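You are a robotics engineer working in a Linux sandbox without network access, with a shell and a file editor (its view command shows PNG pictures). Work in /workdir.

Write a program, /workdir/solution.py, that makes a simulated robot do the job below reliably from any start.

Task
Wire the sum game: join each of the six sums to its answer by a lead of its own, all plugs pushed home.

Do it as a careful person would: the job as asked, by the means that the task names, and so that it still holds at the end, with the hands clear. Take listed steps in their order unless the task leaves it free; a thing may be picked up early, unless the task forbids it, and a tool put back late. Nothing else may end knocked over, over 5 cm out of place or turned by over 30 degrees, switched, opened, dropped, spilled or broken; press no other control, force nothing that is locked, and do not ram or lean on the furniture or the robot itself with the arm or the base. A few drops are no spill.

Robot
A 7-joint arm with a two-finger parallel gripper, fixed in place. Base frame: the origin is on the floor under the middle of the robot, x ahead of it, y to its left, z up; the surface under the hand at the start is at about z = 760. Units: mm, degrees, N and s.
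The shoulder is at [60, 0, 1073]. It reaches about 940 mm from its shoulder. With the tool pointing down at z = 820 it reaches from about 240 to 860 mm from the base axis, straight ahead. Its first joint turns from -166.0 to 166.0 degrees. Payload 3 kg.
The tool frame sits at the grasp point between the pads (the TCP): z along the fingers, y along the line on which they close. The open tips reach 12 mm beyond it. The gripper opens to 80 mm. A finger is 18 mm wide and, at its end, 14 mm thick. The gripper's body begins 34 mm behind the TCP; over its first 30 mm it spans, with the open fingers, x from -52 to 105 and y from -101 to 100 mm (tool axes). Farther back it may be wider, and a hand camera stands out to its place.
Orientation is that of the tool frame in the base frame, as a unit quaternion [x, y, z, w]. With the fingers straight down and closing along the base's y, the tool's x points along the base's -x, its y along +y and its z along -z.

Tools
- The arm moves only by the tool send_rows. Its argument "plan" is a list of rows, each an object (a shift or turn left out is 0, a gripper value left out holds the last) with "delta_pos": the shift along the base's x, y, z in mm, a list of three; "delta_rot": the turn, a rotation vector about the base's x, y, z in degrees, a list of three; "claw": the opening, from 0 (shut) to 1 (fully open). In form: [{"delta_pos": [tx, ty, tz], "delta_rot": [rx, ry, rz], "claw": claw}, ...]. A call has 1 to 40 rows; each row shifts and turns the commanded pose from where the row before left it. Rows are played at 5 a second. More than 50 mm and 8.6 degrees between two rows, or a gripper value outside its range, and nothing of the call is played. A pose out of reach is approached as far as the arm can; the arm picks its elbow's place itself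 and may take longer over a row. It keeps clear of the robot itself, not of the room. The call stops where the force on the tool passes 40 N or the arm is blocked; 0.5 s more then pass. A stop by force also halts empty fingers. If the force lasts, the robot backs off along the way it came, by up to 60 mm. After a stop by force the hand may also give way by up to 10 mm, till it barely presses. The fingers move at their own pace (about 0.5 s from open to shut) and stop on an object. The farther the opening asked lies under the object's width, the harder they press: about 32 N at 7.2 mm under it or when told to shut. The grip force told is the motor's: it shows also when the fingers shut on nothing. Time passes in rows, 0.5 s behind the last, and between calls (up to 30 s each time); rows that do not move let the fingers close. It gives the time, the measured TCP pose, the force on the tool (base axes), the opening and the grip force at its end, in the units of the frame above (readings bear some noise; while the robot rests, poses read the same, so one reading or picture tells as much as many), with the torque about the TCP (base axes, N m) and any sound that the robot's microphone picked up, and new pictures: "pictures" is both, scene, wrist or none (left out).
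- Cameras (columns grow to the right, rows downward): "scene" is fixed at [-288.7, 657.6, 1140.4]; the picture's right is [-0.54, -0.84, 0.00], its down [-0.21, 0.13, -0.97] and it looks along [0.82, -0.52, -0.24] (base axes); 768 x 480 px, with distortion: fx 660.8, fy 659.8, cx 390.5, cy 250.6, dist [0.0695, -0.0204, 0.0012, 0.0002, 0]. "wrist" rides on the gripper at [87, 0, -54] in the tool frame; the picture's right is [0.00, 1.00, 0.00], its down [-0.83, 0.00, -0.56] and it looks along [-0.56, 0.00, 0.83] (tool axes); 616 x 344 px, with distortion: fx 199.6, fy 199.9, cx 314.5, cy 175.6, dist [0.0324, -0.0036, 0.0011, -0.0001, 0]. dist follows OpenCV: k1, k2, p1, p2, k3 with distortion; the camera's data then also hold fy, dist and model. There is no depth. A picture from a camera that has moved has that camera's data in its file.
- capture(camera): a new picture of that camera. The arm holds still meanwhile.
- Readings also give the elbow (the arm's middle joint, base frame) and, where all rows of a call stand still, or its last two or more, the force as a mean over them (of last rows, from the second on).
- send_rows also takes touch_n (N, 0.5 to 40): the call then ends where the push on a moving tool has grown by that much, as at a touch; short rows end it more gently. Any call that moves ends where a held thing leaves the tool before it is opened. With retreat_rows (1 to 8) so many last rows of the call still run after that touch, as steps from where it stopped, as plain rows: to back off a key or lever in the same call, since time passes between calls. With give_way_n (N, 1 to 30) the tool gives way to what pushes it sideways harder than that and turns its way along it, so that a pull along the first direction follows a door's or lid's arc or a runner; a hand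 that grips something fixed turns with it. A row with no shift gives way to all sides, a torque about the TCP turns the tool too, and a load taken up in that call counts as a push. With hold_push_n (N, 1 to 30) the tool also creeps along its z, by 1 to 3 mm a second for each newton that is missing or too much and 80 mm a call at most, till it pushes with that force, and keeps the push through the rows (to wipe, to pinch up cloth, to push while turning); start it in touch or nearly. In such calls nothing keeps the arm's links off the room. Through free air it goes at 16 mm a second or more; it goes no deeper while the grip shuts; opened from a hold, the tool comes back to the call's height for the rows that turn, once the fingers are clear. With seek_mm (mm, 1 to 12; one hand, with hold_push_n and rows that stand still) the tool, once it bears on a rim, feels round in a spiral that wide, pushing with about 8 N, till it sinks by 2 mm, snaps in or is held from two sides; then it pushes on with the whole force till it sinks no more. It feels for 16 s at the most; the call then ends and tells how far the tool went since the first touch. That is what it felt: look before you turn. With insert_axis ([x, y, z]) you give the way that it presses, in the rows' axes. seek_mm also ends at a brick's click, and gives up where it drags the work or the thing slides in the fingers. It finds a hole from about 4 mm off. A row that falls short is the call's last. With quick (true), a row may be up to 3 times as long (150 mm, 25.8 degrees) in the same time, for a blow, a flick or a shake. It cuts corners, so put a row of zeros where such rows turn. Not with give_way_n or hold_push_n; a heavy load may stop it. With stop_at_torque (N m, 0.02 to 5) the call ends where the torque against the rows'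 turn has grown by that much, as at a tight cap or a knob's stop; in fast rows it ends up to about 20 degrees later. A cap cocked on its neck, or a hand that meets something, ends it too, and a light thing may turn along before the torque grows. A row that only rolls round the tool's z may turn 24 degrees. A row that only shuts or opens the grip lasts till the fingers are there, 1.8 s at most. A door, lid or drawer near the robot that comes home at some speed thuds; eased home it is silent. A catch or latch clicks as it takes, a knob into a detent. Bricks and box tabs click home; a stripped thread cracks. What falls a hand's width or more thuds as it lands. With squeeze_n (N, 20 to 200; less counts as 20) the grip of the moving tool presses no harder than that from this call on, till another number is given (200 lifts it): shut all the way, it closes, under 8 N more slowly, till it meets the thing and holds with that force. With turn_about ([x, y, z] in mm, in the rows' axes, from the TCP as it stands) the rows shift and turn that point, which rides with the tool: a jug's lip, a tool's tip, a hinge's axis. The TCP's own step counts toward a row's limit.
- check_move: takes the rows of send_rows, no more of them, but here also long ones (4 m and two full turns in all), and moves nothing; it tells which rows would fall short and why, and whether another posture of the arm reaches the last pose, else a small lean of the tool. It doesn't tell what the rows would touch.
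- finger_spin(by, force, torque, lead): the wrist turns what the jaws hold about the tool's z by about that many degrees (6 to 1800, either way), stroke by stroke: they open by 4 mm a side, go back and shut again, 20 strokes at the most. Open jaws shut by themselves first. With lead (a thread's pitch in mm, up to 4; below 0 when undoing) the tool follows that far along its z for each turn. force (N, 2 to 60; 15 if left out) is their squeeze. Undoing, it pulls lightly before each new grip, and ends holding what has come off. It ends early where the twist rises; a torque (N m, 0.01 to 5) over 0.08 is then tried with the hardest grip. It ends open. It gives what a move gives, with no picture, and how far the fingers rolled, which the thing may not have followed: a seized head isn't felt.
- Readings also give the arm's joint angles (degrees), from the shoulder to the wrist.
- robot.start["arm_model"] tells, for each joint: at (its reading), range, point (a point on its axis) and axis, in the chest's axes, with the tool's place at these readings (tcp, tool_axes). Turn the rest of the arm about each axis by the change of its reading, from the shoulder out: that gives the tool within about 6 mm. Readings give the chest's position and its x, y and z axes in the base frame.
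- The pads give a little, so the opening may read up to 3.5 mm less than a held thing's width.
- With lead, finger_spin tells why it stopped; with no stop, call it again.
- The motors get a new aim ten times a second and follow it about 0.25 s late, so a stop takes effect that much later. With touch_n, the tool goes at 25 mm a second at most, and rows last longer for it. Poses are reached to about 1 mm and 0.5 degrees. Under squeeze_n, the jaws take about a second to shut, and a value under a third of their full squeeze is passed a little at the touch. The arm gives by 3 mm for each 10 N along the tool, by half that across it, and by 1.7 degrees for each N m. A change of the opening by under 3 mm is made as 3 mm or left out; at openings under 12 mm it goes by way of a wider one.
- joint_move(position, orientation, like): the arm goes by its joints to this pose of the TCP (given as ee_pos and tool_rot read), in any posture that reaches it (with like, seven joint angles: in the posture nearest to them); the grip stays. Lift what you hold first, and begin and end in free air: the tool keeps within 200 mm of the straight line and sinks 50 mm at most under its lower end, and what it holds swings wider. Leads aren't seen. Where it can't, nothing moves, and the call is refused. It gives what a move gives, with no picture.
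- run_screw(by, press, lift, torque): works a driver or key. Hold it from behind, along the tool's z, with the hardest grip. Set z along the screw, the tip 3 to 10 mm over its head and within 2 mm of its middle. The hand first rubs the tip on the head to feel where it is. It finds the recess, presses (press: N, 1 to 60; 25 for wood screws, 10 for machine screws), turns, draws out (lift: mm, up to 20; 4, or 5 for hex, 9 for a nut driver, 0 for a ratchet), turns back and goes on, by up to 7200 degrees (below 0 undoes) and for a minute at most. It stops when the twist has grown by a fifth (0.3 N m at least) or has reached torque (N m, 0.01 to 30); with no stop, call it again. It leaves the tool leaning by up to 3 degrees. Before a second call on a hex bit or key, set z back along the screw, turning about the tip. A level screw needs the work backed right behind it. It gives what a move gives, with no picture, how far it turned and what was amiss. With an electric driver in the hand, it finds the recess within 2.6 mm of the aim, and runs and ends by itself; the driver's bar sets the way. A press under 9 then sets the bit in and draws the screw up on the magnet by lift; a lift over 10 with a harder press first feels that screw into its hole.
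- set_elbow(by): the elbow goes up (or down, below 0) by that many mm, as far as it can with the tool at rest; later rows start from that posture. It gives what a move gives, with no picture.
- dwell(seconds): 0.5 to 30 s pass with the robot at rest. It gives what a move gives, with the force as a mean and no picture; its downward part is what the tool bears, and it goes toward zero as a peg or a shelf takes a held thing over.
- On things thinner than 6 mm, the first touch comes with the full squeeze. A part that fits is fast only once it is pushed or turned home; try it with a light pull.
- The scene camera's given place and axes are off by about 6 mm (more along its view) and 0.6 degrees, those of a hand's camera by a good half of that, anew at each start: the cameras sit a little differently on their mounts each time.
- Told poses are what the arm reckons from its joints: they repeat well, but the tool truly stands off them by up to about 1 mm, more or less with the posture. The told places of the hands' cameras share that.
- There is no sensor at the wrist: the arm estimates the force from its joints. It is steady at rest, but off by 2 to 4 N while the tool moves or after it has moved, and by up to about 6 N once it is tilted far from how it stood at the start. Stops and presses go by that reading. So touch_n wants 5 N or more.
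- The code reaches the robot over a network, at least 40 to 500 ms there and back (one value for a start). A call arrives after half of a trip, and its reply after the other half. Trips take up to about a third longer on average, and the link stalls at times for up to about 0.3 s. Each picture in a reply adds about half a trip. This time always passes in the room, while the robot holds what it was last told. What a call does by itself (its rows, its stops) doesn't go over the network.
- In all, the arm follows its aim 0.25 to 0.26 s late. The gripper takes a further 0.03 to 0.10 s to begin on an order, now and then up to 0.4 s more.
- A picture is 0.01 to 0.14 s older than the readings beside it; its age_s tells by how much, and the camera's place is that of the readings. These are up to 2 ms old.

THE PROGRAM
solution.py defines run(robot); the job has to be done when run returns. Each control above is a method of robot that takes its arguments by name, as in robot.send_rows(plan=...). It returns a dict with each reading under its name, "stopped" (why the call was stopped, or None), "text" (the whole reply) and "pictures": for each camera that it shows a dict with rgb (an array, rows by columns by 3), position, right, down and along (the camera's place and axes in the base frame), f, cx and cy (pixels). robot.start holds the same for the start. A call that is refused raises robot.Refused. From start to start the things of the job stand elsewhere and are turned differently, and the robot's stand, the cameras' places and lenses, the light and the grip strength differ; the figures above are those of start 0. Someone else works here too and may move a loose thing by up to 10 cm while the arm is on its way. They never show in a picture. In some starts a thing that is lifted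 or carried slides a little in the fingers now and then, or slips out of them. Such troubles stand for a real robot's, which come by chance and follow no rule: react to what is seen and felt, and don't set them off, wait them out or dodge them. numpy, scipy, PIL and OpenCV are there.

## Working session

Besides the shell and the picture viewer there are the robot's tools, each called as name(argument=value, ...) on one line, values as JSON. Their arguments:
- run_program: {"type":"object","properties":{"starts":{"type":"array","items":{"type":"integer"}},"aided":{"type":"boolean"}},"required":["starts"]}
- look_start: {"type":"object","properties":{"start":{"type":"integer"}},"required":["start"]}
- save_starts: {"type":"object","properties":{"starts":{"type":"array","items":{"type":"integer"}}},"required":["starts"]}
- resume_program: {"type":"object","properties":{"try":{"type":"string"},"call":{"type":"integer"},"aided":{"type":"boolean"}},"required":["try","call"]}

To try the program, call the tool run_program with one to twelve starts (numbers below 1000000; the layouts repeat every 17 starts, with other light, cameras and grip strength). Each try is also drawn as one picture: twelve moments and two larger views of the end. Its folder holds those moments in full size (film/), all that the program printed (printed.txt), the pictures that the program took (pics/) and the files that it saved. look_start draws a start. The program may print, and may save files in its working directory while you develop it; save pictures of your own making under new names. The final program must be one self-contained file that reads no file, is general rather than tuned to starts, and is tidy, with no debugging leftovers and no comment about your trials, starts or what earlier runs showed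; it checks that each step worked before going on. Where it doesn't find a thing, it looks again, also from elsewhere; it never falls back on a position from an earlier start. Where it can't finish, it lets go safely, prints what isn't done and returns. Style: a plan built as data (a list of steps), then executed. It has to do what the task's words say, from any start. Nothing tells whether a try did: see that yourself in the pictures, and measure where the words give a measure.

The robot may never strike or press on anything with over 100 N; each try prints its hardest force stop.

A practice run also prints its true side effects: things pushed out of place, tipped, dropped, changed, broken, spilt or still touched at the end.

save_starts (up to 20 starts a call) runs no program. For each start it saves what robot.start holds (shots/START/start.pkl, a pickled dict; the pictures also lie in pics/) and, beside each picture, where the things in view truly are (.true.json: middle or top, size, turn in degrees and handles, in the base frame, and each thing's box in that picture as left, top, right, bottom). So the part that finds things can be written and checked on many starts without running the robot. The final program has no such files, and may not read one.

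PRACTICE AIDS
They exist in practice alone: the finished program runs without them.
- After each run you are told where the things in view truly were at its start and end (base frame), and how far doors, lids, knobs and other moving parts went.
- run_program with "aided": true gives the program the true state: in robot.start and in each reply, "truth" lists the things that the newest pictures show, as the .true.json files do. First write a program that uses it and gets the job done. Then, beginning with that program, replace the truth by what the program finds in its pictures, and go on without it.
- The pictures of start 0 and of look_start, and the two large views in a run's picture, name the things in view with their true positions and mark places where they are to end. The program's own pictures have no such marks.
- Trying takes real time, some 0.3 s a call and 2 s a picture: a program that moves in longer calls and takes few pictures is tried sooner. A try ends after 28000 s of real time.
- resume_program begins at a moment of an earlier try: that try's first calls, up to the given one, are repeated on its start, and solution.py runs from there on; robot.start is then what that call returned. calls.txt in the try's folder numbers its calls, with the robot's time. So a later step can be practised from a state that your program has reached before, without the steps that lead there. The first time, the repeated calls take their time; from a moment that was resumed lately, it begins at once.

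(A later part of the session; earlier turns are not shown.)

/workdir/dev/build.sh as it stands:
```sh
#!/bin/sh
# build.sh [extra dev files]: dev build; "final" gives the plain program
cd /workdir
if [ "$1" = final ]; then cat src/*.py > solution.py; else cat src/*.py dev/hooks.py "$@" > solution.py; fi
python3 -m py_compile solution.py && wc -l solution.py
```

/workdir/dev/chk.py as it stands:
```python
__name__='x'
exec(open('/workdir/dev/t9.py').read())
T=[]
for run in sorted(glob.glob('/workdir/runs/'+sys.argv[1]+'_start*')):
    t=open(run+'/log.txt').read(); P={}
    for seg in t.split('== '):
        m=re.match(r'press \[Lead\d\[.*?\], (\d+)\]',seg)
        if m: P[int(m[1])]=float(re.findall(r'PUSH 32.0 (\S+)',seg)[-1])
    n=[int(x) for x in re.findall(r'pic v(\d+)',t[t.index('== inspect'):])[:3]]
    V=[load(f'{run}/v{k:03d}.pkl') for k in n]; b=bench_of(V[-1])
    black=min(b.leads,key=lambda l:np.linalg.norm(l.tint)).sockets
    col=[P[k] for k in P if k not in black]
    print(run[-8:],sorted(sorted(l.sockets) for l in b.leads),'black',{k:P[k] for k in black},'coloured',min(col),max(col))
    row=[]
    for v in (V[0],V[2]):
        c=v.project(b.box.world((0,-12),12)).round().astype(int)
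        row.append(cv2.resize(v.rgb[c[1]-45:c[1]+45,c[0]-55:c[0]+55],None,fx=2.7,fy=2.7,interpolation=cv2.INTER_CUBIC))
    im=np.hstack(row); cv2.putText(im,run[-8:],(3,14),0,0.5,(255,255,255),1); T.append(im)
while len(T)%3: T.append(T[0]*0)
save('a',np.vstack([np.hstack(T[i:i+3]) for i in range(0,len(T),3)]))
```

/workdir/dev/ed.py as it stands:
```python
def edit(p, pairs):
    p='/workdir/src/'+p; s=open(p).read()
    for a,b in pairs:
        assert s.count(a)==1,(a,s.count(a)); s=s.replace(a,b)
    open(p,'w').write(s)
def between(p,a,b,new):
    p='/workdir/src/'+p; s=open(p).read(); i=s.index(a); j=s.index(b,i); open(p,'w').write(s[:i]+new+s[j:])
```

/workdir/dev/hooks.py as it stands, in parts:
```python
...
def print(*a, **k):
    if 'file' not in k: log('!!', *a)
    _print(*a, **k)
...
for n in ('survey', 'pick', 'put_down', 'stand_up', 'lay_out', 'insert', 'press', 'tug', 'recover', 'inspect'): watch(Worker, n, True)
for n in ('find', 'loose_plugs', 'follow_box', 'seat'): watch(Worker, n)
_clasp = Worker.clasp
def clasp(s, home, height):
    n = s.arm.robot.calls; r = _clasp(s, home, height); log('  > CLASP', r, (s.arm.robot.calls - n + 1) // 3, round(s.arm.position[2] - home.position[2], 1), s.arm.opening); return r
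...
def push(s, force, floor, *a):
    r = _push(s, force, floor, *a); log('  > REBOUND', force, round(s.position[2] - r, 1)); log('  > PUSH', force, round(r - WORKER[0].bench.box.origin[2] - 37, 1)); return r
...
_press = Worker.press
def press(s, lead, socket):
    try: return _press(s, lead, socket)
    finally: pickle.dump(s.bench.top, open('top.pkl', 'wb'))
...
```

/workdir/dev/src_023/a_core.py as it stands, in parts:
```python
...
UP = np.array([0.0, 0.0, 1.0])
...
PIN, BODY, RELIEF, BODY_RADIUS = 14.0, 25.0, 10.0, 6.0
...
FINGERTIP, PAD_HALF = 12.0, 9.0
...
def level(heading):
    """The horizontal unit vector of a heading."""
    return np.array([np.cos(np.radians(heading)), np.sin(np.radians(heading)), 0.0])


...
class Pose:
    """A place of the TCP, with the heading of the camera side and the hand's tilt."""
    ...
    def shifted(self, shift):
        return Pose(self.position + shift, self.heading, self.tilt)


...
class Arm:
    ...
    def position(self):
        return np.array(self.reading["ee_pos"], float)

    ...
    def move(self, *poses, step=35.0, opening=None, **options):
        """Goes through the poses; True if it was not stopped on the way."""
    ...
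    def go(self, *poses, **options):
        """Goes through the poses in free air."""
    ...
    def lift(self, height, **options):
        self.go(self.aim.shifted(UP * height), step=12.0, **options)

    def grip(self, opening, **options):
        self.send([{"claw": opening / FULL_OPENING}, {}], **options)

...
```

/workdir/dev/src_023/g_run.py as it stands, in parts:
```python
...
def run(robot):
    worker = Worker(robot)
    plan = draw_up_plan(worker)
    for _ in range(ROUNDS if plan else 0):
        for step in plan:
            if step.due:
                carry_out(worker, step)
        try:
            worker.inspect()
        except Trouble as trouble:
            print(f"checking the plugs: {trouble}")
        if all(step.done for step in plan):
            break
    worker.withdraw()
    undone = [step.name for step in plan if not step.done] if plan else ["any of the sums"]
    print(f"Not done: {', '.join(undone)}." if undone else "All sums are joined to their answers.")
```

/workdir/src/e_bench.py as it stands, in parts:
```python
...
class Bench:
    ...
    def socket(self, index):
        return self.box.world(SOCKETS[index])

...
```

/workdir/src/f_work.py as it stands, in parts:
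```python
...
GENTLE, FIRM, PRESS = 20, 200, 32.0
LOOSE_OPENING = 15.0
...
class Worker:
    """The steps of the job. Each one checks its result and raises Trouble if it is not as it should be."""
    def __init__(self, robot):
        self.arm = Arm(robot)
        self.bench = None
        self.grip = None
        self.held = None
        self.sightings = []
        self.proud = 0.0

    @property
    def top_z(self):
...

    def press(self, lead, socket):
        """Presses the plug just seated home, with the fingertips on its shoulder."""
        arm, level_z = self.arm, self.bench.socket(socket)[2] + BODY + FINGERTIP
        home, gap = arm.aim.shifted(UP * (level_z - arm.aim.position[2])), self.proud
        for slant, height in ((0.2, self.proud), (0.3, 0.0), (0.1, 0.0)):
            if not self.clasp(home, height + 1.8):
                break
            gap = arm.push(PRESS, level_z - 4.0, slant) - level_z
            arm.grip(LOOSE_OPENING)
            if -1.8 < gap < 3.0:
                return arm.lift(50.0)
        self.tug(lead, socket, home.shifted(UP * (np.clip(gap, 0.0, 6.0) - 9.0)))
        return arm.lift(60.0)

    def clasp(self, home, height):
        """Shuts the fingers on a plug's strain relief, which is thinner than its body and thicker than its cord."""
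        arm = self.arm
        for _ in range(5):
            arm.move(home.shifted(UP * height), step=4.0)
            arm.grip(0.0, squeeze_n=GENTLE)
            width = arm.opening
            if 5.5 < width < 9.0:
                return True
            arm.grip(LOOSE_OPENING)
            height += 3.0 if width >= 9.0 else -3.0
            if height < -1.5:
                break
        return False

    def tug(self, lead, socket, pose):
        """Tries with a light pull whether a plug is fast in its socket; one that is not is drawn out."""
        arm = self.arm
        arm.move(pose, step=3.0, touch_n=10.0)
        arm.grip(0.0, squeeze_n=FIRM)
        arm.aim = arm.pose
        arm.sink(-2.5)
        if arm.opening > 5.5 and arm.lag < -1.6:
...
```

View /workdir/v/a.png

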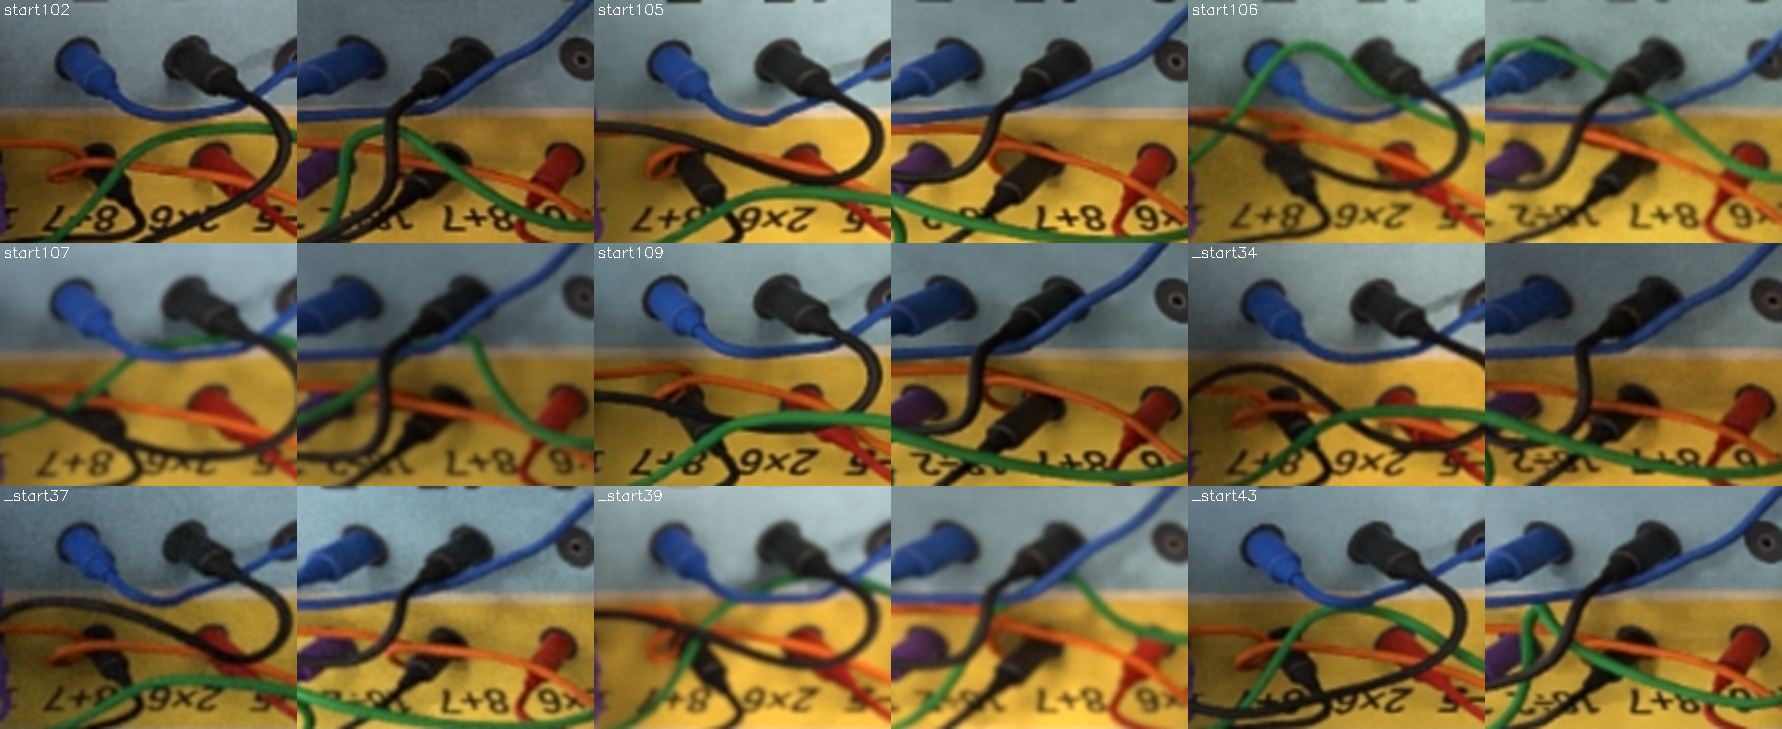

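```bash
cd /workdir; python3 - <<'E'
exec(open('dev/ed.py').read())
between('f_work.py','    def press(','    def clasp','''    def press(self, lead, socket):
        """Presses the plug just seated home. If it springs back, a cord is caught under it, and is combed out."""
        across, along = self.bench.box.heading + 180, self.arm.aim.heading
        springy = self.bear_down(lead, socket, self.proud)
        for heading, way in itertools.product((across, along), (1, -1)):
            if springy:
                self.comb(socket, heading, way)
                springy = self.bear_down(lead, socket, 2.0)
        if springy:
            self.not_home.add(socket)
        self.arm.lift(55.0)

    def bear_down(self, lead, socket, proud):
        """Pushes on the shoulder of a plug that stands so much proud; True if it springs back as the push eases."""
        arm, level_z = self.arm, self.bench.socket(socket)[2] + BODY + FINGERTIP
        home, gap = arm.aim.shifted(UP * (level_z - arm.aim.position[2])), proud
        for slant, height in ((0.2, proud), (0.3, 0.0), (0.1, 0.0)):
            if not self.clasp(home, height + 1.8):
                break
            gap = arm.push(PRESS, level_z - 4.0, slant) - level_z
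            springy = arm.position[2] - level_z - gap > 0.6
            arm.grip(LOOSE_OPENING)
            if -1.8 < gap < (4.8 if springy else 3.0):
                return springy
        self.tug(lead, socket, home.shifted(UP * (np.clip(gap, 0.0, 6.0) - 9.0)))
        return False

    def comb(self, socket, heading, way):
        """Draws the fingertips along the top on both sides of a plug, forwards or backwards."""
        foot, ahead = Pose(self.bench.socket(socket) + UP * (FINGERTIP + 1.0), heading), level(heading) * way * PAD_HALF
        above, start, end = foot.shifted(UP * 30.0), foot.shifted(-ahead), foot.shifted(ahead)
        self.arm.move(above, start.shifted(UP * 20.0), start, start, end, end, end.shifted(UP * 20.0), above,
                      step=4.0, opening=LOOSE_OPENING + 3.0)
        self.arm.go(above)

''')
edit('f_work.py',[('''        self.proud = 0.0
''','''        self.proud = 0.0
        self.not_home = set()
''')])
edit('g_run.py',[('''    undone = [step.name for step in plan if not step.done] if plan else ["any of the sums"]
    print(f"Not done: {', '.join(undone)}." if undone else "All sums are joined to their answers.")
''','''    undone = ", ".join(step.name for step in plan if not step.done or step.socket in worker.not_home)
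    print("All sums are joined to their answers." if plan and not undone else f"Not done: {undone or 'all the sums'}.")
''')])
E
sed -i "s/^for n in ('find', 'loose_plugs', 'follow_box', 'seat'): watch(Worker, n)/for n in ('find', 'loose_plugs', 'follow_box', 'seat', 'bear_down'): watch(Worker, n)\n_comb = Worker.comb\ndef comb(s, socket, heading, way):\n    log('  > COMB', socket, round(wrap(heading - s.bench.box.heading)), way); return _comb(s, socket, heading, way)\nWorker.comb = comb/" dev/hooks.py
cat > dev/x7.py <<'E'

_plan = make_plan
def make_plan(bench, pairs):
    p = _plan(bench, pairs)
    a, b = p[8].lead, p[10].lead
    return p[:11]
Worker.sweep = lambda s, hole: None
E
awk 'length>120{print FILENAME": "FNR": "length}' src/*.py; dev/build.sh dev/x7.py
```

```text
1668 solution.py
```

run_program(starts=[105,109,39,107], aided=true)

```text
start 105: the program ran to its end; ended at 1014 s after 739 calls; force stops 0; side effects: none; picture: runs/029_start105/film.png
truly, at the start (base frame, mm): red lead middle [30.0, 617.0, 772.0]; red plug middle [87.0, 534.0, 775.0], turned 121.0 degrees; red plug middle [114.0, 560.0, 775.0], turned -143.0 degrees; blue lead middle [84.0, 671.0, 772.0]; blue plug middle [141.0, 587.0, 775.0], turned -160.0 degrees; blue plug middle [168.0, 614.0, 775.0], turned 152.0 degrees; green lead middle [138.0, 725.0, 772.0]; green plug middle [195.0, 641.0, 775.0], turned 57.0 degrees; green plug middle [222.0, 668.0, 775.0], turned -145.0 degrees; orange lead middle [476.0, 172.0, 772.0]; orange plug middle [392.0, 229.0, 775.0], turned -160.0 degrees; orange plug middle [419.0, 256.0, 775.0], turned 56.0 degrees; purple lead middle [529.0, 226.0, 772.0]; purple plug middle [446.0, 282.0, 775.0], turned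 -159.0 degrees; purple plug middle [473.0, 309.0, 775.0], turned 56.0 degrees; black lead middle [583.0, 280.0, 772.0]
truly, at the end (base frame, mm): red lead middle [286.0, 562.0, 835.0]; red plug middle [224.0, 544.0, 816.0], turned -44.0 degrees; red plug middle [327.0, 503.0, 816.0], turned 92.0 degrees; blue lead middle [264.0, 504.0, 842.0]; blue plug middle [258.0, 573.0, 816.0], turned -71.0 degrees; blue plug middle [343.0, 425.0, 816.0], turned 96.0 degrees; green lead middle [344.0, 468.0, 864.0]; green plug middle [254.0, 514.0, 816.0], turned -54.0 degrees; green plug middle [431.0, 399.0, 816.0], turned 4.0 degrees; orange lead middle [357.0, 455.0, 837.0]; orange plug middle [402.0, 366.0, 816.0], turned -27.0 degrees; orange plug middle [293.0, 538.0, 816.0], turned -166.0 degrees; purple lead middle [436.0, 423.0, 848.0]; purple plug middle [373.0, 396.0, 816.0], turned -25.0 degrees; purple plug middle [397.0, 434.0, 816.0], turned 143.0 degrees; black lead middle [385.0, 376.0, 827.0]
All sums are joined to their answers.

start 109: the program ran to its end; ended at 1065 s after 694 calls; force stops 0; side effects: none; picture: runs/029_start109/film.png
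truly, at the start (base frame, mm): red lead middle [-5.0, 652.0, 772.0]; red plug middle [52.0, 569.0, 775.0], turned 121.0 degrees; red plug middle [79.0, 596.0, 775.0], turned -143.0 degrees; blue lead middle [49.0, 706.0, 772.0]; blue plug middle [106.0, 623.0, 775.0], turned -160.0 degrees; blue plug middle [133.0, 649.0, 775.0], turned 152.0 degrees; green lead middle [102.0, 760.0, 772.0]; green plug middle [159.0, 676.0, 775.0], turned 57.0 degrees; green plug middle [186.0, 703.0, 775.0], turned -145.0 degrees; orange lead middle [440.0, 207.0, 772.0]; orange plug middle [357.0, 264.0, 775.0], turned -160.0 degrees; orange plug middle [384.0, 291.0, 775.0], turned 56.0 degrees; purple lead middle [494.0, 261.0, 772.0]; purple plug middle [411.0, 318.0, 775.0], turned -159.0 degrees; purple plug middle [437.0, 345.0, 775.0], turned 56.0 degrees; black lead middle [548.0, 315.0, 772.0]
truly, at the end (base frame, mm): red lead middle [250.0, 597.0, 836.0]; red plug middle [189.0, 580.0, 816.0], turned -43.0 degrees; red plug middle [292.0, 539.0, 816.0], turned 92.0 degrees; blue lead middle [228.0, 538.0, 846.0]; blue plug middle [223.0, 608.0, 816.0], turned -70.0 degrees; blue plug middle [308.0, 461.0, 816.0], turned 81.0 degrees; green lead middle [309.0, 507.0, 865.0]; green plug middle [219.0, 550.0, 816.0], turned -40.0 degrees; green plug middle [396.0, 435.0, 816.0], turned 10.0 degrees; orange lead middle [331.0, 500.0, 840.0]; orange plug middle [367.0, 402.0, 816.0], turned -33.0 degrees; orange plug middle [257.0, 574.0, 816.0], turned -148.0 degrees; purple lead middle [400.0, 459.0, 850.0]; purple plug middle [338.0, 431.0, 816.0], turned -22.0 degrees; purple plug middle [361.0, 470.0, 816.0], turned 160.0 degrees; black lead middle [362.0, 400.0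, 832.0]
All sums are joined to their answers.

start 39: the program ran to its end; ended at 1015 s after 707 calls; force stops 0; side effects: none; picture: runs/029_start39/film.png
truly, at the start (base frame, mm): red lead middle [508.0, 565.0, 772.0]; red plug middle [489.0, 466.0, 775.0], turned 76.0 degrees; red plug middle [527.0, 466.0, 775.0], turned 172.0 degrees; blue lead middle [583.0, 565.0, 772.0]; blue plug middle [565.0, 466.0, 775.0], turned 155.0 degrees; blue plug middle [603.0, 466.0, 775.0], turned 107.0 degrees; green lead middle [660.0, 565.0, 772.0]; green plug middle [641.0, 466.0, 775.0], turned 12.0 degrees; green plug middle [679.0, 466.0, 775.0], turned 170.0 degrees; orange lead middle [508.0, -65.0, 772.0]; orange plug middle [489.0, 35.0, 775.0], turned 155.0 degrees; orange plug middle [527.0, 35.0, 775.0], turned 11.0 degrees; purple lead middle [584.0, -65.0, 772.0]; purple plug middle [565.0, 35.0, 775.0], turned 156.0 degrees; purple plug middle [603.0, 35.0, 775.0], turned 11.0 degrees; black lead middle [660.0, -64.0, 772.0]
truly, at the end (base frame, mm): red lead middle [651.0, 344.0, 838.0]; red plug middle [593.0, 376.0, 816.0], turned -96.0 degrees; red plug middle [638.0, 275.0, 816.0], turned 49.0 degrees; blue lead middle [593.0, 321.0, 842.0]; blue plug middle [638.0, 373.0, 816.0], turned -117.0 degrees; blue plug middle [593.0, 208.0, 816.0], turned 50.0 degrees; green lead middle [618.0, 241.0, 867.0]; green plug middle [593.0, 334.0, 816.0], turned -65.0 degrees; green plug middle [637.0, 128.0, 816.0], turned -23.0 degrees; orange lead middle [625.0, 220.0, 834.0]; orange plug middle [593.0, 124.0, 816.0], turned -84.0 degrees; orange plug middle [637.0, 324.0, 816.0], turned 152.0 degrees; purple lead middle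 [658.0, 143.0, 850.0]; purple plug middle [593.0, 166.0, 816.0], turned -57.0 degrees; purple plug middle [637.0, 177.0, 816.0], turned 104.0 degrees; black lead middle [586.0, 131.0, 832.0]
All sums are joined to their answers.

start 107: the program ran to its end; ended at 1161 s after 810 calls; force stops 0; side effects: none; picture: runs/029_start107/film.png
truly, at the start (base frame, mm): red lead middle [508.0, 565.0, 772.0]; red plug middle [489.0, 466.0, 775.0], turned 76.0 degrees; red plug middle [527.0, 466.0, 775.0], turned 172.0 degrees; blue lead middle [583.0, 565.0, 772.0]; blue plug middle [565.0, 466.0, 775.0], turned 155.0 degrees; blue plug middle [603.0, 466.0, 775.0], turned 107.0 degrees; green lead middle [660.0, 565.0, 772.0]; green plug middle [641.0, 466.0, 775.0], turned 12.0 degrees; green plug middle [679.0, 466.0, 775.0], turned 170.0 degrees; orange lead middle [508.0, -65.0, 772.0]; orange plug middle [489.0, 35.0, 775.0], turned 155.0 degrees; orange plug middle [527.0, 35.0, 775.0], turned 11.0 degrees; purple lead middle [584.0, -65.0, 772.0]; purple plug middle [565.0, 35.0, 775.0], turned 156.0 degrees; purple plug middle [603.0, 35.0, 775.0], turned 11.0 degrees; black lead middle [660.0, -64.0, 772.0]
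truly, at the end (base frame, mm): red lead middle [652.0, 347.0, 834.0]; red plug middle [595.0, 376.0, 816.0], turned -103.0 degrees; red plug middle [640.0, 275.0, 816.0], turned 34.0 degrees; blue lead middle [595.0, 319.0, 840.0]; blue plug middle [639.0, 373.0, 816.0], turned -116.0 degrees; blue plug middle [596.0, 208.0, 816.0], turned 54.0 degrees; green lead middle [610.0, 240.0, 844.0]; green plug middle [596.0, 334.0, 816.0], turned -67.0 degrees; green plug middle [640.0, 128.0, 816.0], turned -22.0 degrees; orange lead middle [626.0, 221.0, 830.0]; orange plug middle [596.0, 124.0, 816.0], turned -82.0 degrees; orange plug middle [640.0, 324.0, 816.0], turned 150.0 degrees; purple lead middle [658.0, 180.0, 828.0]; purple plug middle [596.0, 166.0, 816.0], turned -56.0 degrees; purple plug middle [640.0, 177.0, 816.0], turned 100.0 degrees; black lead middle [597.0, 131.0, 823.0]
Not done: the first plug for 8+7=15.
```

```bash
cd /workdir; for s in 105 109 39 107; do echo "-- $s"; sed -n '/^== press.*, 3\]/,$p' runs/029_start$s/log.txt | grep '>\|!!' | grep -v 'BARE\|END\|FILLED\|follow' | sed 's/  > //; s/32.0 //' | tr '\n' ';' | cut -c1-700; echo; done; sed -n '/^== press.*, 3\]/,$p' runs/029_start107/log.txt | grep -A2 COMB | sed 's/ q\[[^]]*\]//' | cut -c1-110; python3 dev/chk.py 029 >/dev/null
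```

```text
-- 105
CLASP True 1 4.3 6.7;REBOUND 1.4;PUSH 3.4;bear_down True;COMB 3 -180 1;CLASP True 1 4.5 6.7;REBOUND 0.0;PUSH -0.0;bear_down False;!! All sums are joined to their answers.;

-- 109
CLASP True 1 1.7 6.7;REBOUND 0.0;PUSH -0.2;bear_down False;!! All sums are joined to their answers.;

-- 39
CLASP True 1 7.1 6.3;REBOUND 0.1;PUSH 1.7;bear_down False;!! All sums are joined to their answers.;

-- 107
CLASP True 1 6.6 6.6;REBOUND 0.9;PUSH 2.8;bear_down True;COMB 3 -180 1;CLASP True 1 4.1 6.5;REBOUND 0.6;PUSH 2.9;bear_down True;COMB 3 -180 -1;CLASP True 1 4.2 6.6;REBOUND 1.0;PUSH 2.2;bear_down True;COMB 3 115 1;CLASP True 1 4.2 6.8;REBOUND 0.9;PUSH 2.4;bear_down True;COMB 3 115 -1;CLASP True 1 4.0 7.0;REBOUND 2.1;PUSH 2.4;bear_down True;!! Not done: the first plug for 8+7=15.;

  > COMB 3 -180 1
   #750 t1076 n34 dz3.2 p[636.7, 227.9, 847.5] F[0.5, -0.5, 0.0] w17.9   
   #751 t1076 n1 dz0.0 p[636.8, 227.8, 847.6] F[0.4, -0.4, 0.0] w17.9   
--
  > COMB 3 -180 -1
   #762 t1094 n26 dz3.1 p[636.7, 227.8, 847.3] F[1.3, -0.3, -0.2] w17.9   
   #763 t1095 n1 dz0.0 p[636.8, 227.8, 847.4] F[1.3, -0.4, -0.2] w17.9   
--
  > COMB 3 115 1
   #775 t1115 n34 dz3.8 p[637.2, 227.9, 848.1] F[-0.3, 0.5, -0.4] w17.9   
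   #776 t1116 n1 dz0.0 p[637.0, 228.2, 847.8] F[-0.2, 0.5, -0.4] w17.9   
--
  > COMB 3 115 -1
   #787 t1133 n26 dz3.6 p[636.6, 227.6, 847.2] F[0.9, -0.2, -1.8] w17.9   
   #788 t1134 n1 dz0.0 p[636.7, 227.4, 847.0] F[0.9, -0.1, -1.7] w17.9   
```

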